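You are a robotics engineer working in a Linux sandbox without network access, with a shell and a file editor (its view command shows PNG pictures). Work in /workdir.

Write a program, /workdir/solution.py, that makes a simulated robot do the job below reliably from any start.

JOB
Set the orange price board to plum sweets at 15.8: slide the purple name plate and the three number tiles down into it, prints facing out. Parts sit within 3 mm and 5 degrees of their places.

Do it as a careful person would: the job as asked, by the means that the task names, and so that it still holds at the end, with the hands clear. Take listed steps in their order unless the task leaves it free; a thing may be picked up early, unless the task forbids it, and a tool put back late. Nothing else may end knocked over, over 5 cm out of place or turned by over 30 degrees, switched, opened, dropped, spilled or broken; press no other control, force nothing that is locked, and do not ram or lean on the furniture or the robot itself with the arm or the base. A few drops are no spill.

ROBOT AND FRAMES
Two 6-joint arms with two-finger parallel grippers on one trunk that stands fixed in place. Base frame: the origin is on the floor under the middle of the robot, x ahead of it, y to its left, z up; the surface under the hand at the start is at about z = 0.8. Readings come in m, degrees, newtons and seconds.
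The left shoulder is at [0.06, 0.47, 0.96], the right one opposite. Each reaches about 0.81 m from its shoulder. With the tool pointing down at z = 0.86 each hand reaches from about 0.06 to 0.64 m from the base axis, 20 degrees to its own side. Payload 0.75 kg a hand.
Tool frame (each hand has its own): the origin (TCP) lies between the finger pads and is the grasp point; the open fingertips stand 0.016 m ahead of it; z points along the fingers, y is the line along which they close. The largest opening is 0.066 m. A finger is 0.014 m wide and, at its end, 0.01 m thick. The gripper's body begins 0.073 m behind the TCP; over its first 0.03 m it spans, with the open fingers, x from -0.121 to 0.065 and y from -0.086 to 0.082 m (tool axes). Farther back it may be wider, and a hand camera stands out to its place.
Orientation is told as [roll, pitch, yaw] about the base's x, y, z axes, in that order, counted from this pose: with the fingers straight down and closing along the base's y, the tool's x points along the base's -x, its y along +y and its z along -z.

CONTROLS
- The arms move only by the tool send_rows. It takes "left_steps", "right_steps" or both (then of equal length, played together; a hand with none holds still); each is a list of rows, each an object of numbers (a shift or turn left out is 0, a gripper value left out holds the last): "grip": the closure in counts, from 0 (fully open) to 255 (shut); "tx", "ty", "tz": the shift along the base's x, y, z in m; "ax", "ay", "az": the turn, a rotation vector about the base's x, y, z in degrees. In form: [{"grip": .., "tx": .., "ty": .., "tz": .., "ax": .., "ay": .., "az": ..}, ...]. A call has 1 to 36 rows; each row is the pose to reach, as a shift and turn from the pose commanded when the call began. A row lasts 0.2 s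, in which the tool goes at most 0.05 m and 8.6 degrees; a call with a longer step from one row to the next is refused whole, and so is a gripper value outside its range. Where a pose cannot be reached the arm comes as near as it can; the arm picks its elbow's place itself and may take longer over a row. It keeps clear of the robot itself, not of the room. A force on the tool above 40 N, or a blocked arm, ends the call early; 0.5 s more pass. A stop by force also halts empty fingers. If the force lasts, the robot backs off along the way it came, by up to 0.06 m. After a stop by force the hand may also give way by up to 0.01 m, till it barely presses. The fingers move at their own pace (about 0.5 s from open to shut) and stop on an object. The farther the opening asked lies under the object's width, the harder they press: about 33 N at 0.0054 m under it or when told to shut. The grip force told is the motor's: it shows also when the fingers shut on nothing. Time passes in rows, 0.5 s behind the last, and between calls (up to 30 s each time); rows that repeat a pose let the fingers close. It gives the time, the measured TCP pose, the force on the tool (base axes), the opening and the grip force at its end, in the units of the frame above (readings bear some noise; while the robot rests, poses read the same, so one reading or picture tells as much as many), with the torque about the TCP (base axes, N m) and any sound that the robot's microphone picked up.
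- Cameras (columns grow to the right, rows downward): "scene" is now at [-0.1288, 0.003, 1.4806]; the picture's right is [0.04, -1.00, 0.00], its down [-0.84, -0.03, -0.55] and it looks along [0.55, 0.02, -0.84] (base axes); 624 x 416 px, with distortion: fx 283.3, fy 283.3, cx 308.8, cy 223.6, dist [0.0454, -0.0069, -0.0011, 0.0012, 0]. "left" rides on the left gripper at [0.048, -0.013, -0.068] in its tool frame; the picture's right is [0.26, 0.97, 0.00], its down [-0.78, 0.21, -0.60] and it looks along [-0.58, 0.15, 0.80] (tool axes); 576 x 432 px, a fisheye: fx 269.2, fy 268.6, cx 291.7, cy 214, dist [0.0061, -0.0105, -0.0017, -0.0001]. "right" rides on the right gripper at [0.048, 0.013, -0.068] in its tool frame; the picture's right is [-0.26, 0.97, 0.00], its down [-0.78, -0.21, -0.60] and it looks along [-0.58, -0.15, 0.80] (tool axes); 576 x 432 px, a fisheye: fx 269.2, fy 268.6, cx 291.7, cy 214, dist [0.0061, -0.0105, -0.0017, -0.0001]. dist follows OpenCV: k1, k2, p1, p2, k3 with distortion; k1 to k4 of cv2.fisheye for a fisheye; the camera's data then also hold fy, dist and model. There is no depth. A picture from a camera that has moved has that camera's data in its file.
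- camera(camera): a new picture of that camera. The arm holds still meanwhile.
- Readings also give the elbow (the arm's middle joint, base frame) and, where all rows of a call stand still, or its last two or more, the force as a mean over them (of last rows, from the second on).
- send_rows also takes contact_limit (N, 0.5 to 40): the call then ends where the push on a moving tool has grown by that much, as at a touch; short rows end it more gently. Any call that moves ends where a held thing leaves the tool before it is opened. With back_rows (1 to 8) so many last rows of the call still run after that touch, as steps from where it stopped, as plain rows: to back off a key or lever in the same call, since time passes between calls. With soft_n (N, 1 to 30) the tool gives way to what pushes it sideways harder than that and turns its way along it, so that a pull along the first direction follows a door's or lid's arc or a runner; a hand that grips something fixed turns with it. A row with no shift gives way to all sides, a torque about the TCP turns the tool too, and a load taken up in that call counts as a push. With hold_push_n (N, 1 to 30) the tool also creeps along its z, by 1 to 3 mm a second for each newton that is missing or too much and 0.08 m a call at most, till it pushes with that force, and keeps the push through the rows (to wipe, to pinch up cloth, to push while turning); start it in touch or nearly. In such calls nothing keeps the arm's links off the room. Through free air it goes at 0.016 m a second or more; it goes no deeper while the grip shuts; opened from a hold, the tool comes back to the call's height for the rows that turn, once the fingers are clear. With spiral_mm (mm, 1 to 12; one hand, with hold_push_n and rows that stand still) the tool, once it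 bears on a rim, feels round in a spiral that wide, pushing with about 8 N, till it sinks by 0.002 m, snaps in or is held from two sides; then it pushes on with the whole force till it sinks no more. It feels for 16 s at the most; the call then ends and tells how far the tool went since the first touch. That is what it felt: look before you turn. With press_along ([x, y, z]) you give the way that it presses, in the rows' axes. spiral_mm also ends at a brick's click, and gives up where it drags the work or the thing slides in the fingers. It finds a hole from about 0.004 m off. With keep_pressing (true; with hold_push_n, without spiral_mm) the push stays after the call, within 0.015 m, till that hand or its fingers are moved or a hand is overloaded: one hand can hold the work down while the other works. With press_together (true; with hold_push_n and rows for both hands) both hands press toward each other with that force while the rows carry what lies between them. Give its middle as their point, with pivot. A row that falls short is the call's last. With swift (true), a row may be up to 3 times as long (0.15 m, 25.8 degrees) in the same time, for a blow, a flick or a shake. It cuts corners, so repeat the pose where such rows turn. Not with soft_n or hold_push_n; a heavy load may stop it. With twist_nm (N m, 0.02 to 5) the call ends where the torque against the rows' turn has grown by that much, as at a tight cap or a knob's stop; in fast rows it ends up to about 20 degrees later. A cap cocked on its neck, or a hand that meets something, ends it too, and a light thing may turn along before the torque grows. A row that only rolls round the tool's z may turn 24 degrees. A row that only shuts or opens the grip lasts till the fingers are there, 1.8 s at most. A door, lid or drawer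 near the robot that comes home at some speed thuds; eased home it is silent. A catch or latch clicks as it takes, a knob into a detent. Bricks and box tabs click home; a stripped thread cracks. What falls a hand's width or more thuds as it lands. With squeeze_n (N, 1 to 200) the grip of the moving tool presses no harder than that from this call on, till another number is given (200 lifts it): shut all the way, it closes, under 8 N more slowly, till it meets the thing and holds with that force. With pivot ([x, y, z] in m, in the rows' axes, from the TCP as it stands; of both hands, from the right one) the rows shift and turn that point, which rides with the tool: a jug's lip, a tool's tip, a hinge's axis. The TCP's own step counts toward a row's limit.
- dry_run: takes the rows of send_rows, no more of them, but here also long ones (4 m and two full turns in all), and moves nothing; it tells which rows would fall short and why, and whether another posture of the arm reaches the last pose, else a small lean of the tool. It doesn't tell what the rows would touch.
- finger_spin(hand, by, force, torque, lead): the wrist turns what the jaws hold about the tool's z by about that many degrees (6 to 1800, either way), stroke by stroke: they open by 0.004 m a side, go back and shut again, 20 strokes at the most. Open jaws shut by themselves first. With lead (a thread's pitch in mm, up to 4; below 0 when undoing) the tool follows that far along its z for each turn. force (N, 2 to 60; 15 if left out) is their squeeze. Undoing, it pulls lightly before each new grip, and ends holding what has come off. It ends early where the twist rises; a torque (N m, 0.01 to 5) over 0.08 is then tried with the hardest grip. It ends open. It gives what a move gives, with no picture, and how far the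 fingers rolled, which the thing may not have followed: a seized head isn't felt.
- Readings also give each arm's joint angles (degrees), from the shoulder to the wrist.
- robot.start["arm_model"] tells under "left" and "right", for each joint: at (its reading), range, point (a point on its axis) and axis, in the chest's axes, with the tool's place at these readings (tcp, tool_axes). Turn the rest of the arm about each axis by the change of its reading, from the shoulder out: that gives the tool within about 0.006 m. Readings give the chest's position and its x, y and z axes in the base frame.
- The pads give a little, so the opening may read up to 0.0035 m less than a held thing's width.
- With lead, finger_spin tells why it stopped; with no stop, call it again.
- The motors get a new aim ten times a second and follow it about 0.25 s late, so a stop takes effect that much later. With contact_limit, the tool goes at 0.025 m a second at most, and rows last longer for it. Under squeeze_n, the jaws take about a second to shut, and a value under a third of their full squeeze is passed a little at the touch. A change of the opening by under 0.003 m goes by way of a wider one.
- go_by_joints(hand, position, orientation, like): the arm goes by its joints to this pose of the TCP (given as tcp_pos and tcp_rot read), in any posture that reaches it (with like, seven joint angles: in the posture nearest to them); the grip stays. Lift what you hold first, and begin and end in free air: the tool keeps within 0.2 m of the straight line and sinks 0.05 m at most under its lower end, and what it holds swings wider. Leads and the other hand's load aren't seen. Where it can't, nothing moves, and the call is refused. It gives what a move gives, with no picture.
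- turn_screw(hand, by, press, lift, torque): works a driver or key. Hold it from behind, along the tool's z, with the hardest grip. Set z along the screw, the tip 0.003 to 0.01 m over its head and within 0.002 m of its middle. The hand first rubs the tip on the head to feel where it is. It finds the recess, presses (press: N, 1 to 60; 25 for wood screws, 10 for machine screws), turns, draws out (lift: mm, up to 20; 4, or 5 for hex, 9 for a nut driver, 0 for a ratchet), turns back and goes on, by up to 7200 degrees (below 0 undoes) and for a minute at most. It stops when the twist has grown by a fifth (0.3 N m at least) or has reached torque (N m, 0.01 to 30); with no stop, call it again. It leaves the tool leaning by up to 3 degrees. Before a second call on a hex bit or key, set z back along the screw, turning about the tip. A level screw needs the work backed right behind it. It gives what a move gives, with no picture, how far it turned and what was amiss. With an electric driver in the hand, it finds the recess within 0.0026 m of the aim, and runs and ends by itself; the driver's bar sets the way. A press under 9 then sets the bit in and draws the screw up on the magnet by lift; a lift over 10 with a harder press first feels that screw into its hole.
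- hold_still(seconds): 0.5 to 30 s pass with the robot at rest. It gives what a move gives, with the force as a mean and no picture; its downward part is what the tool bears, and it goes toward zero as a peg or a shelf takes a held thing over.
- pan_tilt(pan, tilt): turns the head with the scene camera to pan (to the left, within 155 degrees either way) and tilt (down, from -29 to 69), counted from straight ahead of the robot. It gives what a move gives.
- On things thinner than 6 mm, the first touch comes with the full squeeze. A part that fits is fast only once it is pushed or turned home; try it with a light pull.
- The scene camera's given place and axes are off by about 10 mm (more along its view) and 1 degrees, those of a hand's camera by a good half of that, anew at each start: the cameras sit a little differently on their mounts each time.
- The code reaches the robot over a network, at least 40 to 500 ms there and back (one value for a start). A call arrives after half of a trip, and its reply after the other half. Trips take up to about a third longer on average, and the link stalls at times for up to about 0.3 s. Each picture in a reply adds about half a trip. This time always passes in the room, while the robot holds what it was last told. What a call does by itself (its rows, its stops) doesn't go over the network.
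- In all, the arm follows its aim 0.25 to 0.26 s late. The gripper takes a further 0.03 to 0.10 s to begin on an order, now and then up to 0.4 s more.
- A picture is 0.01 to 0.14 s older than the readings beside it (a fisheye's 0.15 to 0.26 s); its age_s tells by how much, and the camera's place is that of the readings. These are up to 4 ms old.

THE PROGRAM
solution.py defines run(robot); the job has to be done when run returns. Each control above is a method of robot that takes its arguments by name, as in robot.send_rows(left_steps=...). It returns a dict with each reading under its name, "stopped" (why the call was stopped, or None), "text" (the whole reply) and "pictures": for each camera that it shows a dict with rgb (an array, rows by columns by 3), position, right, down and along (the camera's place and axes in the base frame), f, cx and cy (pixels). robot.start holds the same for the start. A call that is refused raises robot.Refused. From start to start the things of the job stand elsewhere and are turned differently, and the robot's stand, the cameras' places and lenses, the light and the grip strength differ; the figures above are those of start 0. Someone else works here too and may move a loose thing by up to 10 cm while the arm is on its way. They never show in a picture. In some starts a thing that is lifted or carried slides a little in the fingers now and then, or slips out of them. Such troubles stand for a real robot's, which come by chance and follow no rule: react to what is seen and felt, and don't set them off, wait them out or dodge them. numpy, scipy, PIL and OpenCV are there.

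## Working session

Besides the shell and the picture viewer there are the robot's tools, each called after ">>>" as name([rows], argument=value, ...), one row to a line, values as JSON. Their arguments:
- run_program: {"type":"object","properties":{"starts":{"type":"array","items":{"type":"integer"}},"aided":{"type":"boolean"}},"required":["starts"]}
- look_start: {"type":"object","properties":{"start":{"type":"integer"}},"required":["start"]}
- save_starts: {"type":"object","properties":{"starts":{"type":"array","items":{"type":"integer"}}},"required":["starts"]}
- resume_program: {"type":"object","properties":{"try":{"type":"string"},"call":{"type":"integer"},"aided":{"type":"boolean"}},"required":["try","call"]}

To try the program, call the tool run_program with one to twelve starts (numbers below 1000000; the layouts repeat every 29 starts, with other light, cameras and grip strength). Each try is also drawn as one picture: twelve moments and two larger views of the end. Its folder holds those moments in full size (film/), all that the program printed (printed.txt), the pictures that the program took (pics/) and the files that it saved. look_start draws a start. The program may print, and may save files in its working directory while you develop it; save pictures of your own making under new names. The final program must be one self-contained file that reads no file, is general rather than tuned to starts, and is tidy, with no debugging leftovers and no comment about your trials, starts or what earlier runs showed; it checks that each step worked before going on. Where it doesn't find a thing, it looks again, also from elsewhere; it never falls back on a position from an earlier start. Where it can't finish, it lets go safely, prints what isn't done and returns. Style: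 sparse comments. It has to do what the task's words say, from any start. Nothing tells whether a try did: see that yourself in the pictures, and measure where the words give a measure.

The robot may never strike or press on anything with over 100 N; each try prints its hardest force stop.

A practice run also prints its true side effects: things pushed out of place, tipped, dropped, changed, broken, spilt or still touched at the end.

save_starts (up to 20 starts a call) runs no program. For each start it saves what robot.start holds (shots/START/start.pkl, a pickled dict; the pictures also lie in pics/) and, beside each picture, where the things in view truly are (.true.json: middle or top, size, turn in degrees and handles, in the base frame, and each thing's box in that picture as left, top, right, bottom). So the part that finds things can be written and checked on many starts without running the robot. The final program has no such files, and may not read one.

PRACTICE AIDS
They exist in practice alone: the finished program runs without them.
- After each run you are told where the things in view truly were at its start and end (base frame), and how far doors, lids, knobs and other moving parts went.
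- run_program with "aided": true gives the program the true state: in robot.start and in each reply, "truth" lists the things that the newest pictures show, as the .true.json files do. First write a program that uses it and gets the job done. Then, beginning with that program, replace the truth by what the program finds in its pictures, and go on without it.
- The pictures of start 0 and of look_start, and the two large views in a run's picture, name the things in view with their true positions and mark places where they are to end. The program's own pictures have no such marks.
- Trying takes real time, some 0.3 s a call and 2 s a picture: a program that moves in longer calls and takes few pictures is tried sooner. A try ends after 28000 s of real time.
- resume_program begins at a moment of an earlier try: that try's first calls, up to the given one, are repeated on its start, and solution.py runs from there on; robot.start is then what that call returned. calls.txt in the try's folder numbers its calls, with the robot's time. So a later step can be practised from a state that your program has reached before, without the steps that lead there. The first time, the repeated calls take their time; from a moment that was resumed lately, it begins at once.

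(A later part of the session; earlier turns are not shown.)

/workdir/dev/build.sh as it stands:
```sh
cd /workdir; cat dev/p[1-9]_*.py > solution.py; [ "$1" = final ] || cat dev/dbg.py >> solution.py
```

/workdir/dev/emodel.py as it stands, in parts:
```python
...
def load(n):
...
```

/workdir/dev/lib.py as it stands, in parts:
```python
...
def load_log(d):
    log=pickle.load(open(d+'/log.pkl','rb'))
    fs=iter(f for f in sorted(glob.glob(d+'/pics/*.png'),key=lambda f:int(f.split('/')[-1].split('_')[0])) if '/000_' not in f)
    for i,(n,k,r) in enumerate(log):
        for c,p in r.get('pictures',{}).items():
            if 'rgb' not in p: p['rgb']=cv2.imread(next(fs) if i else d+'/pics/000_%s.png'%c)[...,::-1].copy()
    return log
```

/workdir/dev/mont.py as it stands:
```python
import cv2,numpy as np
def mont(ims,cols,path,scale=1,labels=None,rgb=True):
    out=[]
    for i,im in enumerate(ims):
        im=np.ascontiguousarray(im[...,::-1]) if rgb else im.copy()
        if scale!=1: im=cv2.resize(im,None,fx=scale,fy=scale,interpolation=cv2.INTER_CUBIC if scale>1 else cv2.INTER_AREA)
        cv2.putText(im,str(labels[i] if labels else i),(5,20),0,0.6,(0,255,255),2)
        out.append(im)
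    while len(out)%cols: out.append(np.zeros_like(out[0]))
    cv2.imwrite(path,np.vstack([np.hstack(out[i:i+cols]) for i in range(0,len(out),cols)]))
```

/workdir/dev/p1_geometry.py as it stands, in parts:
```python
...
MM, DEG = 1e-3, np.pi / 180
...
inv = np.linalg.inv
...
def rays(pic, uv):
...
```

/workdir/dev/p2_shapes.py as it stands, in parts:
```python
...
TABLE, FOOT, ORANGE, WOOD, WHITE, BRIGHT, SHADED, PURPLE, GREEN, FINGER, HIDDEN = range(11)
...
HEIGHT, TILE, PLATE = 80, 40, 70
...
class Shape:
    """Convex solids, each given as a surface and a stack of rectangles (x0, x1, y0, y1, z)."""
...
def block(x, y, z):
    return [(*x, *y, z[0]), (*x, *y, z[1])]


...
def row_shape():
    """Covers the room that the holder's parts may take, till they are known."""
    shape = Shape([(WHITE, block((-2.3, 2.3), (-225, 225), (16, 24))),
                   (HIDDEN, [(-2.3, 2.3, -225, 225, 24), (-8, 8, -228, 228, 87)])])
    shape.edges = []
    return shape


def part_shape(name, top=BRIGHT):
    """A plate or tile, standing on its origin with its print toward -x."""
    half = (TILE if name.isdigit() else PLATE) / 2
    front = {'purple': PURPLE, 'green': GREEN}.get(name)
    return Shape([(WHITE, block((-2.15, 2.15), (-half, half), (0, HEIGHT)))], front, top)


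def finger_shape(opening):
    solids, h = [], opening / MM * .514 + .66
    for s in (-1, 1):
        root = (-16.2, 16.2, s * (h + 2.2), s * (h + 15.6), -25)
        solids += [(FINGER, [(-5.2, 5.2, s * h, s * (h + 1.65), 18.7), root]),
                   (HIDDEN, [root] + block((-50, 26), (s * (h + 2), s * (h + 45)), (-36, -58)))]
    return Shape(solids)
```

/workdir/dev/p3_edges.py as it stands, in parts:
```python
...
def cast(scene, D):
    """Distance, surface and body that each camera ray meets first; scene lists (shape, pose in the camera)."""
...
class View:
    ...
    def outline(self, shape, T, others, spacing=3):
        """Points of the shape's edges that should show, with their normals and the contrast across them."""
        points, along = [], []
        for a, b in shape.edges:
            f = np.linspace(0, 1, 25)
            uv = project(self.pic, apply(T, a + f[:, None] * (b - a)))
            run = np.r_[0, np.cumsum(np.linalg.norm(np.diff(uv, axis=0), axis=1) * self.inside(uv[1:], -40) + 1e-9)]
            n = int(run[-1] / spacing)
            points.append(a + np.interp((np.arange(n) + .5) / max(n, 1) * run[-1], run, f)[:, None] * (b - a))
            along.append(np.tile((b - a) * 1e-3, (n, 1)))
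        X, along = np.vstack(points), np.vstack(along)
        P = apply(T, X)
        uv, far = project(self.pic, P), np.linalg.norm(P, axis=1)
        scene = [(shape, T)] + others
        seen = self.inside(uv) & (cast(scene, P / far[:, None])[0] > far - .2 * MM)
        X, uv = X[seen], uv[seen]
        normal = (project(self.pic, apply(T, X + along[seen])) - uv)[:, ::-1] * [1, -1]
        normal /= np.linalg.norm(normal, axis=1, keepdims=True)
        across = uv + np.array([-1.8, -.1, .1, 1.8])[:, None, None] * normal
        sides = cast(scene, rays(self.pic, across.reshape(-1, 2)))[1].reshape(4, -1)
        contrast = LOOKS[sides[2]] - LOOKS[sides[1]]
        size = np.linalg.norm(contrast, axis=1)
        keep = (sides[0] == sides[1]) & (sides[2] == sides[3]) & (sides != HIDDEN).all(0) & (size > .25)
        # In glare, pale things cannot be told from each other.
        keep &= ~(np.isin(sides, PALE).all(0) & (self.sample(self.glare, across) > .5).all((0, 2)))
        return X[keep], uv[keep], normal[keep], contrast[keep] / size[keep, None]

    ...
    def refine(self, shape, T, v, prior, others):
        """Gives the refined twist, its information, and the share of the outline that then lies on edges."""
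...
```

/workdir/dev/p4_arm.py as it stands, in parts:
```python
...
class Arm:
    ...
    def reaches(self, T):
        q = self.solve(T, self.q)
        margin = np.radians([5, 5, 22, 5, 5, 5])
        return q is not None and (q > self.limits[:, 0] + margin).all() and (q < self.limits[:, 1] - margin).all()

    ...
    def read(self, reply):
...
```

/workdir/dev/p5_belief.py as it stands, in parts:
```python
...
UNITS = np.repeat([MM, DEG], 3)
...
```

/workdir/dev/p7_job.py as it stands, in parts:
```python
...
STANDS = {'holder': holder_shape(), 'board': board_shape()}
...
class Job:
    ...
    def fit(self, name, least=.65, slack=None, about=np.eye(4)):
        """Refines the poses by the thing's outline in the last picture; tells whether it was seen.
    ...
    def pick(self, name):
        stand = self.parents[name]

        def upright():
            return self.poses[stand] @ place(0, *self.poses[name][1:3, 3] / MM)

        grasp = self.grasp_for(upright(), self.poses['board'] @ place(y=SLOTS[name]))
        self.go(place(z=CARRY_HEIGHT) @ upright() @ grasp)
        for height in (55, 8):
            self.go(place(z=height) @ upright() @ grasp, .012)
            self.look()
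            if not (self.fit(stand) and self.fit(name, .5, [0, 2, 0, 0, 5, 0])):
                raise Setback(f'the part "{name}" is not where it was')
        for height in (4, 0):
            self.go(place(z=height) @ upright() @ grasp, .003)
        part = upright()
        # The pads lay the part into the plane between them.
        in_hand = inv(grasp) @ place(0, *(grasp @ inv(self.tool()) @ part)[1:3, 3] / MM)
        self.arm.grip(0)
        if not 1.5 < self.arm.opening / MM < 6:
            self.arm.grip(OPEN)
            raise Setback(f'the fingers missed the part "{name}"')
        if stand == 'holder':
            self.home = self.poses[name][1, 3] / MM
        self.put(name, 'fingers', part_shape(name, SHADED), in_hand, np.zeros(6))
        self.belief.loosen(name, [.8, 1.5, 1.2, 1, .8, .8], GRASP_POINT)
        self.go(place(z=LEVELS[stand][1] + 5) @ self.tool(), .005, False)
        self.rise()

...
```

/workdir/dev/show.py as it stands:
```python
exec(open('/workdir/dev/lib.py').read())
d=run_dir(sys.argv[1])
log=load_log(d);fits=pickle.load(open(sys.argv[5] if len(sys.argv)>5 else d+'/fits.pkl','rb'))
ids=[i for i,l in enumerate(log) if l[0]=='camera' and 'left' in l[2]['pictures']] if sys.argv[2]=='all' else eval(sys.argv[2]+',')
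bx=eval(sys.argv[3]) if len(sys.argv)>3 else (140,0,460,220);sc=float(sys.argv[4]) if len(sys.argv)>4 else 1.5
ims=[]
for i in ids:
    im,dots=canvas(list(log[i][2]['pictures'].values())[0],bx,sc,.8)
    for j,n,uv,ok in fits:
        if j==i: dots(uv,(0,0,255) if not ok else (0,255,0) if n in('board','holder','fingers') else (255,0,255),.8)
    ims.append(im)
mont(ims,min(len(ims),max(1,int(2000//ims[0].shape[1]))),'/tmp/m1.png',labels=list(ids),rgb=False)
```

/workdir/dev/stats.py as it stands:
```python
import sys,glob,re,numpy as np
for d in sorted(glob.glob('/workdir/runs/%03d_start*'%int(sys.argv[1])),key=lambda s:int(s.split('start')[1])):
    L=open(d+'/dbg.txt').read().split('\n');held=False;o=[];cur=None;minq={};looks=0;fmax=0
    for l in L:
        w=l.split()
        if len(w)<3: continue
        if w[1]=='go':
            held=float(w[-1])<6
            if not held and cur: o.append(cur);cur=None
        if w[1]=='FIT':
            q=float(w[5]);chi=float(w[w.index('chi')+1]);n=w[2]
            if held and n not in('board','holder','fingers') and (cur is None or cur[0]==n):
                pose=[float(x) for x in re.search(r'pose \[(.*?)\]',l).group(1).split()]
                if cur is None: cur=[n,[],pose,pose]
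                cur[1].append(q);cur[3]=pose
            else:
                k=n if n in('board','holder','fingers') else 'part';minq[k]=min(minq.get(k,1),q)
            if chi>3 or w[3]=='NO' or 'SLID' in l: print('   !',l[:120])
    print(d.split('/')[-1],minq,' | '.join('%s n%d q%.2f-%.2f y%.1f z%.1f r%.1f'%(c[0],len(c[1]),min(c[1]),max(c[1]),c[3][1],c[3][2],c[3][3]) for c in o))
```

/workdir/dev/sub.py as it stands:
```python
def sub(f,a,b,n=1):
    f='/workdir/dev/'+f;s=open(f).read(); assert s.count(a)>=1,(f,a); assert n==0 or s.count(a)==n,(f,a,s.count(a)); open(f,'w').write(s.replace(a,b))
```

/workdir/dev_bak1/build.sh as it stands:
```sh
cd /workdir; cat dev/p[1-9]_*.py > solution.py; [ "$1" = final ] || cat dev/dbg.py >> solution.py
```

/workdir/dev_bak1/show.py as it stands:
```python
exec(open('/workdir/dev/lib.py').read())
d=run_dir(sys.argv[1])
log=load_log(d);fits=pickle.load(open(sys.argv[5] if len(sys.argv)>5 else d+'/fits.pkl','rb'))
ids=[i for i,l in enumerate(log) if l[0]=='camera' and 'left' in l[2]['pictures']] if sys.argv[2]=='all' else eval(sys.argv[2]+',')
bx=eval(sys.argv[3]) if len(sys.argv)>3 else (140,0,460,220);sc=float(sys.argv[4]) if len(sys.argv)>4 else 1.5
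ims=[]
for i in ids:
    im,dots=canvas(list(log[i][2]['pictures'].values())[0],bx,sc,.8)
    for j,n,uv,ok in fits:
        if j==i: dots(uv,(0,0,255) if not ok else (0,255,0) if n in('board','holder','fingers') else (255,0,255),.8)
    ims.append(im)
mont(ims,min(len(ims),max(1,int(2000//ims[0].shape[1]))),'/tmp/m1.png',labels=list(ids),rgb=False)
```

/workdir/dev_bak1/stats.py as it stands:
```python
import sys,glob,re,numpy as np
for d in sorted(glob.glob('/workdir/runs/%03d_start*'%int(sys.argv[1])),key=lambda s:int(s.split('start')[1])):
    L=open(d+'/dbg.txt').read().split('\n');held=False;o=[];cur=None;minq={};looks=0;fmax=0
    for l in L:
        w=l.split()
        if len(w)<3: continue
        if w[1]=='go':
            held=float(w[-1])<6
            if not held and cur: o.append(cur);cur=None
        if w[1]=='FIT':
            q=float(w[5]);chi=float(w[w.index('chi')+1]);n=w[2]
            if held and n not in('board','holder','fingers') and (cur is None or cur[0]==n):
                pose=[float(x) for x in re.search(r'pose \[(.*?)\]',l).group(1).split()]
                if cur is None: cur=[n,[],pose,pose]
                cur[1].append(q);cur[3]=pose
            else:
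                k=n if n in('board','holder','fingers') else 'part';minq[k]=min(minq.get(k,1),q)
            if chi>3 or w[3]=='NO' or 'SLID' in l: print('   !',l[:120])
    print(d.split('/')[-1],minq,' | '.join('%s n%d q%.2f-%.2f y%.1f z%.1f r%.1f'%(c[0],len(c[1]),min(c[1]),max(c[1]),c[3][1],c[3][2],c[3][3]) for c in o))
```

```bash
cd /workdir; python3 - <<'E'
exec(open('/workdir/dev/sub.py').read())
sub('p4_arm.py',"[5, 5, 22, 5, 5, 5]","[5, 5, 30, 5, 5, 5]")
E
cat > /tmp/cal.py <<'E'
exec(open('/workdir/dev/lib.py').read())
def pshape(name,h):
    half = (TILE if name.isdigit() else PLATE) / 2
    return Shape([(WHITE, block((-h, h), (-half, half), (0, 80)))], {'purple': PURPLE, 'green': GREEN}.get(name), SHADED)
HS=(1.9,2,2.1,2.2,2.3,2.4);tot={'p':[],'t':[]}
for d in sorted(glob.glob('/workdir/runs/019_start*')+glob.glob('/workdir/runs/02*_start*')):
    log=load_log(d);A=pickle.load(open(d+'/all.pkl','rb'));o=[]
    for name in ('purple','1','5','8'):
        a=next(a for a in A if a['name']==name and a['opening']<.006 and a['k']==0)
        pic=log[a['i']][2]['pictures']['left'];view=View(pic)
        sh={'fingers':finger_shape(a['opening']),'row':row_shape(),**STANDS}
        others=[(sh.get(o) or part_shape(o),T) for o,p,T in a['scene'] if o!=name]
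        R=[view.refine(pshape(name,h),a['T'],a['v'],inv(a['cov']),others) for h in HS]
        tot['p' if name=='purple' else 't'].append([[r[2],*(r[0]/UNITS)] for r in R])
        o.append(' '.join('%2d'%(r[2]*100) for r in R[1:5])+' x%.1f p%.1f'%(R[2][0][0]/MM,R[2][0][4]/DEG))
    print(d[-8:],*o,sep=' | ')
for k in tot: print(k);print(np.c_[HS,np.mean(tot[k],0)]);print(np.std(tot[k],0)[2])
E
python3 /tmp/cal.py
```

```text
_start14 | 63 74 85 85 x-0.7 p0.3 | 80 78 80 79 x-0.7 p0.5 | 78 79 79 84 x-0.7 p0.3 | 60 67 59 60 x0.0 p0.2
start200 | 76 78 78 77 x-1.5 p0.7 | 94 97 88 86 x-1.3 p0.8 | 94 90 88 89 x-1.1 p0.7 | 91 91 85 87 x-1.0 p0.7
start239 | 66 78 92 90 x-1.1 p0.4 | 84 85 90 89 x-1.0 p0.5 | 67 69 68 71 x-1.0 p0.4 | 77 77 79 79 x-0.7 p0.4
_start22 | 71 81 89 86 x-1.6 p0.5 | 83 85 87 85 x-1.1 p0.7 | 82 85 87 86 x-1.0 p0.8 | 81 82 82 82 x-0.9 p0.6
_start23 | 77 86 87 88 x-1.9 p0.4 | 80 82 84 83 x-1.3 p0.8 | 82 83 85 86 x-1.4 p0.6 | 89 91 88 90 x-1.1 p0.8
_start24 | 70 80 91 89 x-1.3 p0.6 | 89 87 86 89 x-1.1 p0.7 | 80 82 81 82 x-1.0 p0.7 | 63 71 78 75 x-0.9 p0.6
_start25 | 76 83 80 83 x-0.3 p0.1 | 83 85 87 91 x-0.4 p0.3 | 80 82 81 83 x-0.5 p0.3 | 84 81 83 84 x-0.1 p-0.0
_start27 | 62 72 76 79 x-1.3 p0.7 | 85 88 88 89 x-1.2 p0.8 | 84 81 80 78 x-1.2 p0.8 | 70 66 69 67 x-0.9 p0.6
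_start28 | 61 61 72 74 x-1.7 p1.1 | 81 82 82 82 x-1.6 p1.1 | 89 89 91 88 x-1.4 p0.9 | 81 81 80 80 x-1.3 p0.7
_start29 | 63 73 80 88 x-0.9 p0.3 | 85 84 85 86 x-0.8 p0.5 | 83 82 82 82 x-0.7 p0.5 | 63 63 64 65 x-0.5 p0.3
_start30 | 70 72 81 87 x-1.8 p0.6 | 87 87 84 85 x-1.4 p1.0 | 80 81 83 83 x-1.4 p1.0 | 80 81 82 82 x-1.3 p0.7
p
[[ 1.9   0.63 -1.46  0.31 -0.03 -0.02  0.57 -0.19]
 [ 2.    0.69 -1.38  0.1   0.15 -0.19  0.54 -0.19]
 [ 2.1   0.77 -1.28 -0.22  0.16 -0.37  0.52 -0.2 ]
 [ 2.2   0.83 -1.19 -0.58  0.   -0.52  0.51 -0.21]
 [ 2.3   0.85 -1.08 -0.86 -0.27 -0.59  0.52 -0.19]
 [ 2.4   0.82 -0.98 -1.14 -0.5  -0.62  0.48 -0.25]]
[0.07 0.48 0.5  0.62 0.34 0.26 0.24]
t
[[ 1.9   0.79 -1.13  0.43  0.03 -0.03  0.78 -0.18]
 [ 2.    0.81 -1.06  0.09 -0.08 -0.18  0.71 -0.15]
 [ 2.1   0.82 -0.97 -0.18 -0.16 -0.31  0.61 -0.07]
 [ 2.2   0.82 -0.89 -0.38 -0.24 -0.39  0.51  0.03]
 [ 2.3   0.83 -0.8  -0.55 -0.31 -0.47  0.41  0.13]
 [ 2.4   0.83 -0.72 -0.72 -0.39 -0.53  0.31  0.22]]
[0.07 0.38 1.   0.49 0.3  0.25 0.26]
```

```bash
cd /workdir; sed -i 's/block((-2.15, 2.15)/block((-2.25, 2.25)/' dev/p2_shapes.py; sh dev/build.sh; python3 dev/replay.py 21_22 2>&1 | tail -3 | cut -c1-150; python3 dev/replay.py 20_22 | grep -E " NO |SLID|READ|Look|Not|not" | cut -c1-150
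```

```text
    d=run_dir(sys.argv[1]);log=load_log(d)
  File "<string>", line 22, in run_dir
IndexError: list index out of range
0 READ {}
0 READ {'purple': -73, 'green': 195, '1': -1, '2': -145, '3': 56, '5': -202, '8': 115}
65 FIT 1 NO q 0.48 - n 27 v [-0.2 0.1 -0.3 -0.1 -0.7 0.0] chi 1.1 sd [0.4 0.7 1.5 0.5 0.3 0.3] pose [0.0 12.8 14.0 0.0 0.0 0.0] 
Looking again: the part "1" does not show in its slot
67 FIT fingers NO q 0.64 - n 33 v [0.0 0.0 0.0 0.0 -0.0 0.0] chi 0.6 sd [0.1 0.1 0.2 0.2 0.2 0.2] pose [2.8 -1.5 88.8 30.9 25.0 -72.3] 
Not done: 'scene'. Parts not known to sit in the board: 5, 8.
```

>>> run_program(starts=[28,30,36,42,53,40])

```text
start 28: the program ran to its end; ended at 354 s after 187 calls; force stops 0; side effects: none; picture: runs/022_start28/film.png
truly, at the start (base frame, m): purple name plate middle [0.43, 0.13, 0.845], turned -94.0 degrees; number one tile middle [0.44, 0.203, 0.845], turned -94.0 degrees; number five tile middle [0.425, -0.001, 0.845], turned -94.0 degrees; number eight tile middle [0.448, 0.318, 0.845], turned -94.0 degrees; green name plate middle [0.449, 0.391, 0.845], turned -94.0 degrees; number two tile middle [0.429, 0.057, 0.845], turned -94.0 degrees; number three tile middle [0.444, 0.26, 0.845], turned -94.0 degrees; price board middle [0.545, 0.25, 0.833], turned -90.0 degrees; tile holder middle [0.438, 0.203, 0.808], turned -94.0 degrees; green sweet middle [0.658, -0.109, 0.851], turned -124.0 degrees; green sweet middle [0.65, -0.087, 0.825], turned -1.0 degrees; green sweet middle [0.648, -0.145, 0.853], turned -168.0 degrees; green sweet middle [0.671, -0.036, 0.839], turned 54.0 degrees; green sweet middle [0.672, -0.054, 0.837], turned 171.0 degrees; green tub lid middle [0.68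, 0.08, 0.864], turned -90.0 degrees; green sweet middle [0.67, -0.059, 0.818], turned 98.0 degrees
truly, at the end (base frame, m): purple name plate middle [0.545, 0.324, 0.854], turned -90.0 degrees; number one tile middle [0.545, 0.262, 0.854], turned -90.0 degrees; number five tile middle [0.545, 0.215, 0.854], turned -90.0 degrees; number eight tile middle [0.545, 0.16, 0.854], turned -90.0 degrees; number three tile middle [0.441, 0.261, 0.845], turned -95.0 degrees; price board middle [0.545, 0.25, 0.833], turned -90.0 degrees; tile holder middle [0.433, 0.203, 0.808], turned -95.0 degrees; green name plate middle [0.444, 0.392, 0.845], turned -95.0 degrees; number two tile middle [0.417, 0.058, 0.845], turned -95.0 degrees; green tub lid middle [0.68, 0.08, 0.864], turned -90.0 degrees; tub with the green lid middle [0.68, 0.08, 0.833], turned -90.0 degrees; sweet scoop middle [0.75, 0.215, 0.821], turned 2.0 degrees; tongs middle [0.776, 0.339, 0.815], turned 0.0 degrees; green sweet middle [0.671, -0.036, 0.839], turned 54.0 degrees; green sweet middle [0.699, -0.022, 0.829], turned 179.0 degrees; top drawer middle [0.69, 0.298, 0.688], slid to 0.0 (shut 0.0, open 0.695)
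truly, parts that move: spray bottle trigger turns from 0 (shut) to 20 (open) degrees: -0 at the start, -0 to -0 on the way, -0 at the end; top drawer slides from 0 (shut) to 695 (open) mm: 0 at the start, 0 to 0 on the way, 0 at the end; second drawer slides from 0 (shut) to 695 (open) mm: 0 at the start, 0 to 0 on the way, 0 at the end

start 30: the program ran to its end; ended at 342 s after 153 calls; force stops 0; side effects: none; picture: runs/022_start30/film.png
truly, at the start (base frame, m): purple name plate middle [0.326, 0.181, 0.845], turned -94.0 degrees; number one tile middle [0.336, 0.253, 0.845], turned -94.0 degrees; number five tile middle [0.32, 0.05, 0.845], turned -94.0 degrees; number eight tile middle [0.345, 0.369, 0.845], turned -94.0 degrees; number three tile middle [0.34, 0.311, 0.845], turned -94.0 degrees; number two tile middle [0.325, 0.108, 0.845], turned -94.0 degrees; green name plate middle [0.346, 0.442, 0.845], turned -94.0 degrees; tile holder middle [0.334, 0.253, 0.808], turned -94.0 degrees; price board middle [0.445, 0.25, 0.833], turned -90.0 degrees; green sweet middle [0.558, -0.109, 0.851], turned -124.0 degrees; green sweet middle [0.55, -0.087, 0.825], turned -1.0 degrees; green sweet middle [0.571, -0.036, 0.839], turned 54.0 degrees; green sweet middle [0.548, -0.145, 0.853], turned -168.0 degrees; green tub lid middle [0.58, 0.08, 0.864], turned -90.0 degrees; green sweet middle [0.572, -0.054, 0.837], turned 171.0 degrees; green sweet middle [0.57, -0.059, 0.818], turned 98.0 degrees
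truly, at the end (base frame, m): purple name plate middle [0.446, 0.324, 0.854], turned -90.0 degrees; number one tile middle [0.445, 0.262, 0.854], turned -90.0 degrees; number five tile middle [0.445, 0.215, 0.854], turned -90.0 degrees; number eight tile middle [0.445, 0.16, 0.854], turned -90.0 degrees; number three tile middle [0.34, 0.311, 0.845], turned -95.0 degrees; price board middle [0.445, 0.25, 0.833], turned -90.0 degrees; tile holder middle [0.331, 0.253, 0.808], turned -95.0 degrees; number two tile middle [0.323, 0.108, 0.845], turned -95.0 degrees; green name plate middle [0.343, 0.442, 0.845], turned -95.0 degrees; green tub lid middle [0.58, 0.08, 0.864], turned -90.0 degrees; tub with the green lid middle [0.58, 0.08, 0.833], turned -90.0 degrees; sweet scoop middle [0.65, 0.215, 0.821], turned 2.0 degrees; tongs middle [0.676, 0.339, 0.815], turned 0.0 degrees; green sweet middle [0.571, -0.036, 0.839], turned 54.0 degrees; green sweet middle [0.547, -0.259, 0.842], turned -11.0 degrees; green sweet middle [0.546, -0.3, 0.817], turned -1.0 degrees
truly, parts that move: top drawer slides from 0 (shut) to 695 (open) mm: 0 at the start, 0 to 0 on the way, 0 at the end; spray bottle trigger turns from 0 (shut) to 20 (open) degrees: -0 at the start, -0 to -0 on the way, -0 at the end; second drawer slides from 0 (shut) to 695 (open) mm: 0 at the start, 0 to 0 on the way, 0 at the end

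start 36: the program ran to its end; ended at 353 s after 162 calls; force stops 0; side effects: none; picture: runs/022_start36/film.png
truly, at the start (base frame, m): purple name plate middle [0.342, 0.073, 0.845], turned -90.0 degrees; number one tile middle [0.346, 0.146, 0.845], turned -90.0 degrees; number five tile middle [0.346, -0.058, 0.845], turned -90.0 degrees; number eight tile middle [0.346, 0.262, 0.845], turned -90.0 degrees; number two tile middle [0.346, 0.0, 0.845], turned -90.0 degrees; tile holder middle [0.344, 0.146, 0.808], turned -90.0 degrees; number three tile middle [0.346, 0.204, 0.845], turned -90.0 degrees; green name plate middle [0.342, 0.335, 0.845], turned -90.0 degrees; green sweet middle [0.558, -0.109, 0.851], turned -124.0 degrees; green sweet middle [0.55, -0.087, 0.825], turned -1.0 degrees; green sweet middle [0.571, -0.036, 0.839], turned 54.0 degrees; green tub lid middle [0.58, 0.08, 0.864], turned -90.0 degrees; green sweet middle [0.548, -0.145, 0.853], turned -168.0 degrees; green sweet middle [0.572, -0.054, 0.837], turned 171.0 degrees; green sweet middle [0.57, -0.059, 0.818], turned 98.0 degrees; price board middle [0.445, 0.25, 0.833], turned -90.0 degrees
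truly, at the end (base frame, m): purple name plate middle [0.445, 0.324, 0.854], turned -90.0 degrees; number one tile middle [0.445, 0.262, 0.854], turned -90.0 degrees; number five tile middle [0.445, 0.215, 0.854], turned -90.0 degrees; number eight tile middle [0.445, 0.16, 0.854], turned -91.0 degrees; number three tile middle [0.346, 0.204, 0.845], turned -90.0 degrees; green name plate middle [0.338, 0.335, 0.845], turned -90.0 degrees; price board middle [0.445, 0.25, 0.833], turned -90.0 degrees; tile holder middle [0.342, 0.146, 0.808], turned -90.0 degrees; green tub lid middle [0.58, 0.08, 0.864], turned -90.0 degrees; number two tile middle [0.346, 0.0, 0.845], turned -90.0 degrees; tub with the green lid middle [0.58, 0.08, 0.833], turned -90.0 degrees; sweet scoop middle [0.65, 0.215, 0.821], turned 2.0 degrees; tongs middle [0.676, 0.339, 0.815], turned 0.0 degrees; green sweet middle [0.571, -0.036, 0.839], turned 54.0 degrees; green sweet middle [0.547, -0.259, 0.842], turned -11.0 degrees; green sweet middle [0.546, -0.3, 0.817], turned -1.0 degrees
truly, parts that move: top drawer slides from 0 (shut) to 695 (open) mm: 0 at the start, 0 to 0 on the way, 0 at the end; spray bottle trigger turns from 0 (shut) to 20 (open) degrees: -0 at the start, -0 to -0 on the way, -0 at the end; second drawer slides from 0 (shut) to 695 (open) mm: 0 at the start, 0 to 0 on the way, 0 at the end

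start 42: the program ran to its end; ended at 307 s after 168 calls; force stops 0; side effects: none; picture: runs/022_start42/film.png
truly, at the start (base frame, m): purple name plate middle [0.398, 0.122, 0.845], turned -89.0 degrees; number one tile middle [0.401, 0.196, 0.845], turned -89.0 degrees; number five tile middle [0.403, -0.008, 0.845], turned -89.0 degrees; number eight tile middle [0.4, 0.312, 0.845], turned -89.0 degrees; number two tile middle [0.403, 0.05, 0.845], turned -89.0 degrees; tile holder middle [0.399, 0.196, 0.808], turned -89.0 degrees; number three tile middle [0.401, 0.254, 0.845], turned -89.0 degrees; green sweet middle [0.608, -0.109, 0.851], turned -124.0 degrees; green sweet middle [0.6, -0.087, 0.825], turned -1.0 degrees; green sweet middle [0.621, -0.036, 0.839], turned 54.0 degrees; green sweet middle [0.598, -0.145, 0.853], turned -168.0 degrees; green name plate middle [0.395, 0.384, 0.845], turned -89.0 degrees; green sweet middle [0.622, -0.054, 0.837], turned 171.0 degrees; green tub lid middle [0.63, 0.08, 0.864], turned -90.0 degrees; green sweet middle [0.62, -0.059, 0.818], turned 98.0 degrees; green sweet middle [0.624, -0.15, 0.85], turned 64.0 degrees
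truly, at the end (base frame, m): purple name plate middle [0.495, 0.324, 0.854], turned -90.0 degrees; number one tile middle [0.495, 0.262, 0.854], turned -90.0 degrees; number five tile middle [0.495, 0.215, 0.854], turned -90.0 degrees; number eight tile middle [0.495, 0.16, 0.854], turned -90.0 degrees; number three tile middle [0.399, 0.254, 0.845], turned -90.0 degrees; price board middle [0.495, 0.25, 0.833], turned -90.0 degrees; green name plate middle [0.393, 0.384, 0.845], turned -90.0 degrees; tile holder middle [0.397, 0.196, 0.808], turned -90.0 degrees; number two tile middle [0.401, 0.05, 0.845], turned -90.0 degrees; green tub lid middle [0.63, 0.08, 0.864], turned -90.0 degrees; tub with the green lid middle [0.63, 0.08, 0.833], turned -90.0 degrees; sweet scoop middle [0.7, 0.215, 0.821], turned 2.0 degrees; tongs middle [0.726, 0.339, 0.815], turned 0.0 degrees; green sweet middle [0.621, -0.036, 0.839], turned 54.0 degrees; top drawer middle [0.64, 0.298, 0.688], slid to 0.0 (shut 0.0, open 0.695); green sweet middle [0.649, -0.022, 0.829], turned 179.0 degrees
truly, parts that move: top drawer slides from 0 (shut) to 695 (open) mm: 0 at the start, 0 to 0 on the way, 0 at the end; spray bottle trigger turns from 0 (shut) to 20 (open) degrees: -0 at the start, -0 to -0 on the way, -0 at the end; second drawer slides from 0 (shut) to 695 (open) mm: 0 at the start, 0 to 0 on the way, 0 at the end

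start 53: the program ran to its end; ended at 345 s after 161 calls; force stops 0; side effects: none; picture: runs/022_start53/film.png
truly, at the start (base frame, m): purple name plate middle [0.258, 0.146, 0.845], turned -89.0 degrees; number one tile middle [0.261, 0.219, 0.845], turned -89.0 degrees; number five tile middle [0.264, 0.015, 0.845], turned -89.0 degrees; number eight tile middle [0.26, 0.335, 0.845], turned -89.0 degrees; green name plate middle [0.254, 0.408, 0.845], turned -89.0 degrees; number three tile middle [0.26, 0.277, 0.845], turned -89.0 degrees; green sweet middle [0.543, -0.303, 0.844], turned 0.0 degrees; green sweet middle [0.496, -0.3, 0.817], turned -1.0 degrees; green sweet middle [0.524, -0.3, 0.83], turned 168.0 degrees; green sweet middle [0.522, -0.302, 0.816], turned 17.0 degrees; green sweet middle [0.497, -0.259, 0.842], turned -11.0 degrees; green sweet middle [0.563, -0.318, 0.813], turned 82.0 degrees; green sweet middle [0.555, -0.26, 0.856], turned -175.0 degrees; green sweet middle [0.549, -0.247, 0.865], turned 102.0 degrees; price board middle [0.395, 0.25, 0.833], turned -90.0 degrees; green sweet middle [0.584, -0.274, 0.86], turned 130.0 degrees
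truly, at the end (base frame, m): purple name plate middle [0.395, 0.324, 0.854], turned -90.0 degrees; number one tile middle [0.395, 0.262, 0.854], turned -90.0 degrees; number five tile middle [0.395, 0.215, 0.854], turned -90.0 degrees; number eight tile middle [0.395, 0.16, 0.854], turned -90.0 degrees; number three tile middle [0.26, 0.277, 0.845], turned -89.0 degrees; price board middle [0.395, 0.25, 0.833], turned -90.0 degrees; tile holder middle [0.258, 0.219, 0.808], turned -89.0 degrees; green name plate middle [0.252, 0.408, 0.845], turned -89.0 degrees; number two tile middle [0.263, 0.073, 0.845], turned -89.0 degrees; green tub lid middle [0.53, 0.08, 0.864], turned -90.0 degrees; tub with the green lid middle [0.53, 0.08, 0.833], turned -90.0 degrees; sweet scoop middle [0.6, 0.215, 0.821], turned 2.0 degrees; green sweet middle [0.497, -0.259, 0.842], turned -11.0 degrees; green sweet middle [0.496, -0.3, 0.817], turned -1.0 degrees; tongs middle [0.626, 0.34, 0.815], turned 0.0 degrees; green sweet middle [0.524, -0.3, 0.83], turned 168.0 degrees
truly, parts that move: spray bottle trigger turns from 0 (shut) to 20 (open) degrees: -0 at the start, -0 to -0 on the way, -0 at the end

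start 40: the program ran to its end; ended at 354 s after 169 calls; force stops 0; side effects: none; picture: runs/022_start40/film.png
truly, at the start (base frame, m): purple name plate middle [0.311, 0.186, 0.845], turned -88.0 degrees; number one tile middle [0.314, 0.259, 0.845], turned -88.0 degrees; number five tile middle [0.32, 0.055, 0.845], turned -88.0 degrees; number eight tile middle [0.31, 0.375, 0.845], turned -88.0 degrees; number two tile middle [0.318, 0.113, 0.845], turned -88.0 degrees; number three tile middle [0.312, 0.317, 0.845], turned -88.0 degrees; green name plate middle [0.304, 0.448, 0.845], turned -88.0 degrees; price board middle [0.395, 0.35, 0.833], turned -90.0 degrees; tile holder middle [0.311, 0.259, 0.808], turned -88.0 degrees; green sweet middle [0.498, -0.045, 0.853], turned -168.0 degrees; green sweet middle [0.508, -0.009, 0.851], turned -124.0 degrees; green sweet middle [0.5, 0.013, 0.825], turned -1.0 degrees; green sweet middle [0.521, 0.064, 0.839], turned 54.0 degrees; green sweet middle [0.508, -0.066, 0.838], turned -167.0 degrees; green sweet middle [0.522, 0.046, 0.837], turned 171.0 degrees; green sweet middle [0.524, -0.05, 0.85], turned 64.0 degrees
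truly, at the end (base frame, m): purple name plate middle [0.395, 0.424, 0.854], turned -90.0 degrees; number one tile middle [0.395, 0.362, 0.854], turned -90.0 degrees; number five tile middle [0.395, 0.315, 0.854], turned -90.0 degrees; number eight tile middle [0.395, 0.26, 0.854], turned -90.0 degrees; number three tile middle [0.312, 0.317, 0.845], turned -88.0 degrees; green name plate middle [0.302, 0.447, 0.845], turned -88.0 degrees; price board middle [0.395, 0.35, 0.833], turned -90.0 degrees; tile holder middle [0.312, 0.259, 0.808], turned -88.0 degrees; number two tile middle [0.319, 0.113, 0.845], turned -88.0 degrees; green tub lid middle [0.53, 0.18, 0.864], turned -90.0 degrees; tub with the green lid middle [0.53, 0.18, 0.833], turned -90.0 degrees; sweet scoop middle [0.6, 0.315, 0.821], turned 2.0 degrees; tongs middle [0.626, 0.439, 0.815], turned 0.0 degrees; green sweet middle [0.521, 0.064, 0.839], turned 54.0 degrees; green sweet middle [0.549, 0.078, 0.829], turned 179.0 degrees; green sweet middle [0.522, 0.046, 0.837], turned 171.0 degrees
truly, parts that move: top drawer slides from 0 (shut) to 695 (open) mm: 0 at the start, 0 to 0 on the way, 0 at the end; spray bottle trigger turns from 0 (shut) to 20 (open) degrees: -0 at the start, -0 to -0 on the way, -0 at the end
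Looking again: the part "5" is not where it was
Looking again: the part "5" is not where it was
```

```bash
cd /workdir; python3 dev/stats.py 22 | cut -c1-330; grep -B7 -A2 "Looking" runs/022_start40/dbg.txt | cut -c1-170; grep -l "leant\|hardest press" runs/0*/printed.txt runs/0*/calls.txt 2>/dev/null | head; python3 - <<'E'
import pickle,glob
for d in sorted(glob.glob('/workdir/runs/01[469]_start*')+glob.glob('/workdir/runs/02*_start*')):
    log=pickle.load(open(d+'/log.pkl','rb'))
    L={l for n,k,r in log for l in r.get('text','').split('\n') if not l.startswith(('left_','right_','clock','chest','head pan','left joints','right joints'))}
    L={l for l in L if l}
    print(d[-10:],[l[:70] for l in L if 'camera' not in l][:6]) if any('camera' not in l for l in L) else None
E
```

```text
   ! 5 FIT fingers ok q 0.99 - n 153 v [4.8 8.0 -1.1 -1.0 1.2 -0.1] chi 3.3 sd [0.1 0.1 0.3 0.3 0.3 0.2] pose [8.9 -2.0 81.2 
   ! 60 FIT 1 ok q 0.98 SLID0.75 n 58 v [0.1 -0.3 -0.5 -0.1 2.7 0.1] chi 0.9 sd [0.3 0.6 0.9 0.3 0.3 0.3] pose [0.1 -0.2 5.0 
   ! 103 FIT 5 ok q 0.96 SLID0.10 n 27 v [0.2 0.6 -0.2 -0.4 -9.5 -0.0] chi 1.9 sd [0.3 1.2 1.0 0.7 0.3 0.5] pose [0.1 -204.9 
   ! 153 FIT 8 ok q 0.64 SLID0.00 n 78 v [-0.2 -0.9 -0.1 -0.0 -4.2 0.0] chi 1.1 sd [0.3 0.7 0.8 0.3 0.2 0.3] pose [-0.2 116.0
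022_start28 {'fingers': 0.99, 'board': 0.83, 'holder': 0.92, 'part': 0.63} purple n7 q0.72-0.76 y2.5 z72.9 r-7.7 | 1 n5 q0.79-0.85 y2.6 z76.2 r-8.0 | 5 n7 q0.83-0.86 y2.5 z77.6 r-17.1 | 8 n3 q0.80-0.84 y1.1 z75.1 r-13.6
022_start30 {'fingers': 0.98, 'board': 0.79, 'holder': 0.8, 'part': 0.72} purple n3 q0.86-0.89 y1.2 z73.7 r-7.1 | 1 n3 q0.86-0.89 y2.7 z75.8 r-7.2 | 5 n3 q0.82-0.87 y2.4 z74.8 r-7.6 | 8 n3 q0.81-0.87 y2.6 z75.7 r-7.3
   ! 49 FIT 1 ok q 0.89 SLID0.63 n 89 v [0.1 -1.9 -0.1 0.0 0.0 0.1] chi 1.0 sd [0.2 0.5 0.5 0.3 0.2 0.2] pose [0.1 0.6 5.0 -0
022_start36 {'fingers': 0.97, 'board': 0.87, 'holder': 0.96, 'part': 0.6} purple n3 q0.82-0.85 y1.7 z74.6 r-7.7 | 1 n3 q0.74-0.78 y0.1 z76.0 r-7.7 | 5 n3 q0.84-0.94 y2.8 z76.6 r-16.0 | 8 n5 q0.72-0.82 y1.6 z75.5 r-7.7
   ! 81 FIT holder NO q 0.62 - n 93 v [2.5 2.2 1.9 0.3 -0.2 0.1] chi 0.7 sd [1.1 0.7 3.4 0.9 1.0 0.3] pose [311.3 252.9 800.0
   ! 89 FIT holder NO q 0.63 - n 93 v [2.9 3.1 3.1 0.2 -0.1 -0.3] chi 0.6 sd [1.1 0.8 4.9 1.4 1.5 0.3] pose [307.3 254.7 800.
022_start40 {'fingers': 0.95, 'board': 0.92, 'holder': 0.62, 'part': 0.63} purple n3 q0.91-0.92 y0.8 z75.8 r-8.0 | 1 n3 q0.84-0.87 y1.4 z75.2 r-7.7 | 5 n3 q0.82-0.89 y2.5 z75.8 r-7.6 | 8 n3 q0.74-0.76 y1.4 z74.4 r-7.6
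   ! 8 FIT 5 NO q 0.60 - n 40 v [0.2 -4.6 -0.3 0.1 2.4 0.1] chi 1.1 sd [0.9 1.1 1.6 0.4 0.7 0.3] pose [0.0 -202.5 5.0 0.0 0.0
022_start42 {'fingers': 1, 'board': 0.89, 'holder': 0.9, 'part': 0.6} purple n5 q0.88-0.92 y2.3 z75.1 r-7.7 | 1 n3 q0.82-0.89 y2.8 z74.6 r-7.8 | 5 n5 q0.78-0.90 y2.4 z76.1 r-13.8 | 8 n3 q0.68-0.78 y1.7 z75.0 r-7.7
022_start53 {'fingers': 1, 'board': 0.92, 'holder': 0.98, 'part': 0.72} purple n3 q0.88-0.91 y1.9 z74.5 r-7.7 | 1 n3 q0.86-0.87 y1.1 z75.7 r-7.7 | 5 n5 q0.86-0.90 y2.9 z75.3 r-7.5 | 8 n3 q0.85-0.88 y3.2 z76.1 r-7.4
75 go [396.2 356.4 920.9] miss [0.6 -0.6 1.7 -0.1 0.0 0.3] F [-0.5 0.7 -3.6] w 25.0
77 go [367.6 356.8 953.4] miss [-1.3 0.9 0.3 0.0 0.0 0.5] F [6.0 -0.9 -0.8] w 65.7
78 FIT board ok q 0.98 - n 256 v [0.5 -0.4 -0.3 -0.1 -0.0 0.0] chi 1.0 sd [0.2 0.5 0.5 0.2 0.2 0.1] pose [396.4 342.6 800.0 -0.0 0.0 -1.8] E [0.5 -0.2 0.0 1.4 -0.6 2.1][-
78 FIT 1 ok q 0.95 - n 58 v [0.0 -0.3 -0.3 0.2 -0.0 0.1] chi 0.5 sd [0.4 0.6 1.2 0.4 0.4 0.3] pose [-0.0 12.6 13.7 0.1 -0.0 0.1] 
79 go [311.1 48.9 990.0] miss [0.5 -0.2 -1.1 -0.0 0.3 -0.2] F [-4.2 6.4 -2.5] w 65.7
80 go [311.1 48.9 935.0] miss [-0.0 0.7 -0.8 0.3 -0.1 0.1] F [1.2 -0.6 2.2] w 65.7
81 FIT holder NO q 0.62 - n 93 v [2.5 2.2 1.9 0.3 -0.2 0.1] chi 0.7 sd [1.1 0.7 3.4 0.9 1.0 0.3] pose [311.3 252.9 800.0 0.0 0.0 -0.1] E [0.6 -0.2 0.0 1.4 -0.6 2.1][-2.7 
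Looking again: the part "5" is not where it was
82 go [311.0 49.2 985.0] miss [0.2 -0.3 -1.7 0.4 0.1 0.1] F [0.9 0.0 -3.0] w 65.7
83 go [336.4 344.5 1020.0] miss [-2.0 0.4 2.4 -0.1 -0.2 0.3] F [3.7 -2.2 1.5] w 65.7
--
86 FIT 3 ok q 0.82 - n 51 v [-0.1 4.3 0.2 -0.1 4.0 -0.0] chi 1.4 sd [0.6 0.6 1.4 0.4 0.5 0.3] pose [0.0 60.3 5.0 -0.0 3.9 -0.0] 
86 FIT 5 ok q 0.89 - n 38 v [0.2 -1.2 -0.2 0.0 4.8 0.1] chi 1.4 sd [0.7 1.2 1.7 0.4 0.7 0.3] pose [0.0 -205.5 5.0 0.0 4.7 0.1] 
86 FIT 8 ok q 0.76 - n 49 v [-0.0 4.3 0.3 -0.0 3.8 -0.0] chi 1.4 sd [0.6 0.8 1.5 0.4 0.6 0.3] pose [0.0 119.4 5.0 -0.0 3.7 -0.0] 
86 FIT holder ok q 0.97 - n 207 v [-0.1 -0.1 0.1 0.1 0.0 0.0] chi 0.3 sd [0.4 1.2 0.9 0.3 0.5 0.1] pose [307.3 254.7 800.0 0.0 0.0 1.3] E [0.6 -0.2 0.0 1.4 -0.5 2.3][-5.1
87 go [312.0 51.1 990.0] miss [0.8 1.3 -2.2 0.2 -0.1 -0.0] F [-5.4 7.0 -2.4] w 65.7
88 go [312.0 51.1 935.0] miss [0.3 0.4 -2.9 0.3 0.0 0.1] F [1.3 -0.7 1.5] w 65.7
89 FIT holder NO q 0.63 - n 93 v [2.9 3.1 3.1 0.2 -0.1 -0.3] chi 0.6 sd [1.1 0.8 4.9 1.4 1.5 0.3] pose [307.3 254.7 800.0 0.0 0.0 1.3] E [0.6 -0.2 0.0 1.4 -0.5 2.3][-5.1 
Looking again: the part "5" is not where it was
90 go [312.3 51.1 985.0] miss [-0.7 -1.1 -0.1 -0.1 0.0 -0.1] F [-0.5 -0.4 -3.4] w 65.7
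91 go [331.3 346.0 1020.0] miss [-2.0 -0.9 2.7 -0.5 -0.2 -0.1] F [3.4 -3.2 1.9] w 65.7
14_start10 ['taken']
14_start11 ['taken']
14_start12 ['taken']
14_start13 ['taken']
014_start6 ['taken']
014_start7 ['taken']
014_start8 ['taken']
014_start9 ['taken']
16_start11 ['taken']
16_start13 ['taken']
16_start14 ['taken']
16_start15 ['taken']
16_start16 ['taken']
16_start17 ['taken']
16_start18 ['taken']
16_start19 ['taken']
19_start14 ['taken']
9_start200 ['taken']
9_start239 ['taken']
20_start22 ['taken']
21_start23 ['taken']
21_start24 ['taken']
21_start25 ['taken']
21_start27 ['taken']
21_start28 ['taken']
21_start29 ['taken']
21_start30 ['taken', 'stopped in row 3 (left hand): the arm was blocked (upper arm on someth', 'hardest press of base, trunk or arm so far: 32 N', 'the left upper arm leant on something, up to 8 N', 'the left upper arm leant on something, up to 32 N', 'stops so far: 1']
22_start28 ['taken']
22_start30 ['taken']
22_start36 ['taken']
22_start40 ['taken']
22_start42 ['taken']
22_start53 ['taken']
```

```bash
cd /workdir; grep -E "FIT holder" runs/022_start40/dbg.txt | cut -c1-40 | tr '\n' ';'; python3 dev/show.py 22_40 "81,97,99" "(150,0,420,250)" 2.4
```

```text
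8 FIT holder ok q 0.98 - n 132 v [14.4 2;8 FIT holder ok q 0.96 - n 165 v [-0.1 -;11 FIT holder ok q 1.00 - n 156 v [-1.9 ;13 FIT holder ok q 1.00 - n 165 v [-0.4 ;46 FIT holder ok q 1.00 - n 187 v [0.8 0;48 FIT holder ok q 1.00 - n 146 v [-0.2 ;81 FIT holder NO q 0.62 - n 93 v [2.5 2.;86 FIT holder ok q 0.97 - n 136 v [11.0 ;86 FIT holder ok q 0.97 - n 207 v [-0.1 ;89 FIT holder NO q 0.63 - n 93 v [2.9 3.;94 FIT holder ok q 1.00 - n 134 v [13.5 ;94 FIT holder ok q 0.98 - n 205 v [-0.1 ;97 FIT holder ok q 0.66 - n 89 v [2.8 6.;99 FIT holder ok q 1.00 - n 73 v [0.1 -0;133 FIT holder ok q 1.00 - n 215 v [1.3 ;135 FIT holder ok q 1.00 - n 181 v [0.4 ;
```

View /tmp/m1.png

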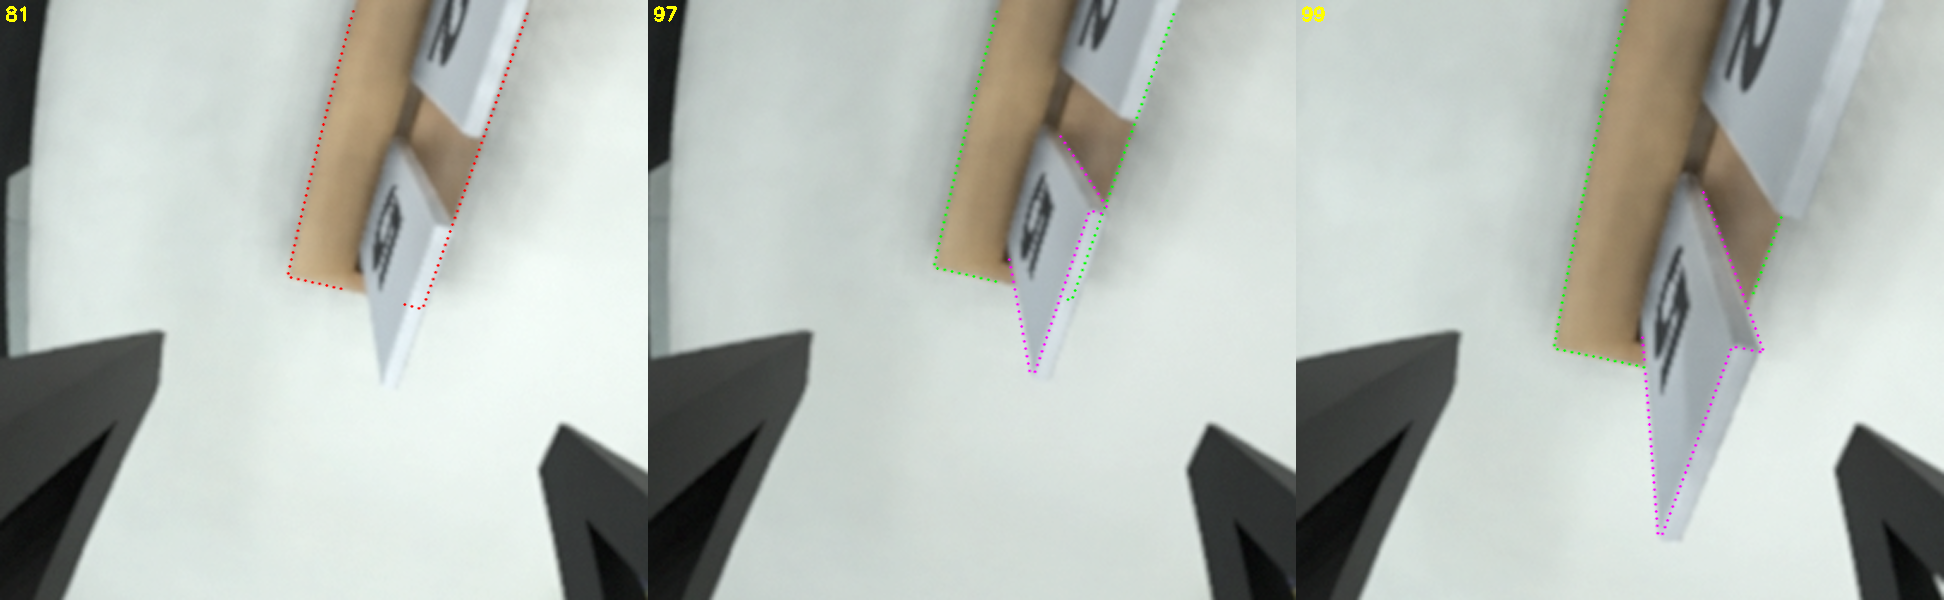

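```bash
cd /workdir; cat > /tmp/ev.py <<'E'
exec(open('/workdir/dev/lib.py').read())
out={}
for d in sorted(glob.glob('/workdir/runs/019_start*')+glob.glob('/workdir/runs/022_start*'))[int(sys.argv[2])::2]:
    log=load_log(d);A=pickle.load(open(d+'/all.pkl','rb'));views={}
    for k,a in enumerate(A):
        name=a['name']
        if name=='fingers': continue
        view=views.get(a['i']) or views.setdefault(a['i'],View(log[a['i']][2]['pictures']['left']))
        sh={'fingers':finger_shape(a['opening']),'row':row_shape(),**STANDS}
        S={o:(sh.get(o) or part_shape(o,SHADED if p=='fingers' else BRIGHT),T,p) for o,p,T in a['scene']}
        others=[S[o][:2] for o in S if o!=name]
        v,info,share=view.refine(S[name][0],a['T'],a['v'],inv(a['cov']),others)
        out[d[-12:],k]=(a['i'],name,S[name][2],share,v/UNITS,np.sqrt(np.diag(inv(info+inv(a['cov']))))/UNITS)
pickle.dump(out,open(sys.argv[1]+sys.argv[2],'wb'))
E
export OMP_NUM_THREADS=1 OPENBLAS_NUM_THREADS=1
(python3 /tmp/ev.py /tmp/eA 0 & python3 /tmp/ev.py /tmp/eA 1; wait)
python3 - <<'E'
exec(open('/workdir/dev/sub.py').read())
sub('p3_edges.py',"        X, uv = X[seen], uv[seen]\n","        X, uv, far = X[seen], uv[seen], far[seen]\n")
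sub('p3_edges.py',"""        # In glare,""","""        # Nearer things may hide more than their poses tell.
        for side in (-4, 4):
            keep &= cast(others, rays(self.pic, uv + side * normal))[0] > far - 15 * MM
        # In glare,""")
sub('p7_job.py',"if not (self.fit(stand) and self.fit(name, .5, [0, 2, 0, 0, 5, 0])):","if not (self.fit(stand, .55) and self.fit(name, .5, [0, 2, 0, 0, 5, 0])):")
E
(python3 /tmp/ev.py /tmp/eB 0 & python3 /tmp/ev.py /tmp/eB 1; wait)
cat > /tmp/cmp.py <<'E'
import pickle,sys,numpy as np
np.set_printoptions(precision=2,suppress=True,linewidth=200)
L=lambda n:{**pickle.load(open(n+'0','rb')),**pickle.load(open(n+'1','rb'))}
A,B=L(sys.argv[1]),L(sys.argv[2]);G={}
for k in A: G.setdefault(A[k][1] if A[k][2]=='base' else 'in '+A[k][2],[]).append(k)
for g,ks in G.items():
    a=np.array([A[k][3] for k in ks]);b=np.array([B[k][3] for k in ks])
    print(g,len(ks),np.percentile(a,[0,2,10,50]),np.percentile(b,[0,2,10,50]),'sd',np.mean([A[k][5] for k in ks],0),np.mean([B[k][5] for k in ks],0))
    for k in ks:
        if abs(A[k][3]-B[k][3])>.13: print('   ',k,A[k][:2],'%.2f %.2f'%(A[k][3],B[k][3]))
E
python3 /tmp/cmp.py /tmp/eA /tmp/eB
```

```text
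board 206 [0.72 0.75 0.85 0.96] [0.74 0.78 0.86 0.96] sd [0.24 0.44 0.75 0.4  0.24 0.17] [0.24 0.45 0.76 0.41 0.25 0.17]
holder 96 [0.62 0.66 0.92 1.  ] [0.62 0.73 0.93 1.  ] sd [0.39 1.52 1.22 0.45 0.65 0.14] [0.39 1.52 1.23 0.46 0.65 0.15]
    ('/022_start30', 57) (118, 'holder') 0.82 0.98
in holder 180 [0.   0.43 0.64 0.85] [0.   0.43 0.64 0.85] sd [0.45 0.77 0.97 0.4  0.42 0.28] [0.45 0.77 0.97 0.4  0.42 0.28]
in fingers 227 [0.54 0.62 0.73 0.84] [0.56 0.64 0.74 0.84] sd [0.16 0.52 1.19 0.42 0.18 0.31] [0.16 0.52 1.19 0.42 0.18 0.32]
in board 76 [0.   0.62 0.81 0.94] [0.   0.62 0.8  0.94] sd [0.5  0.56 1.31 0.49 0.44 0.32] [0.5  0.56 1.31 0.49 0.44 0.32]
    ('/022_start42', 63) (129, '5') 0.92 0.69
```

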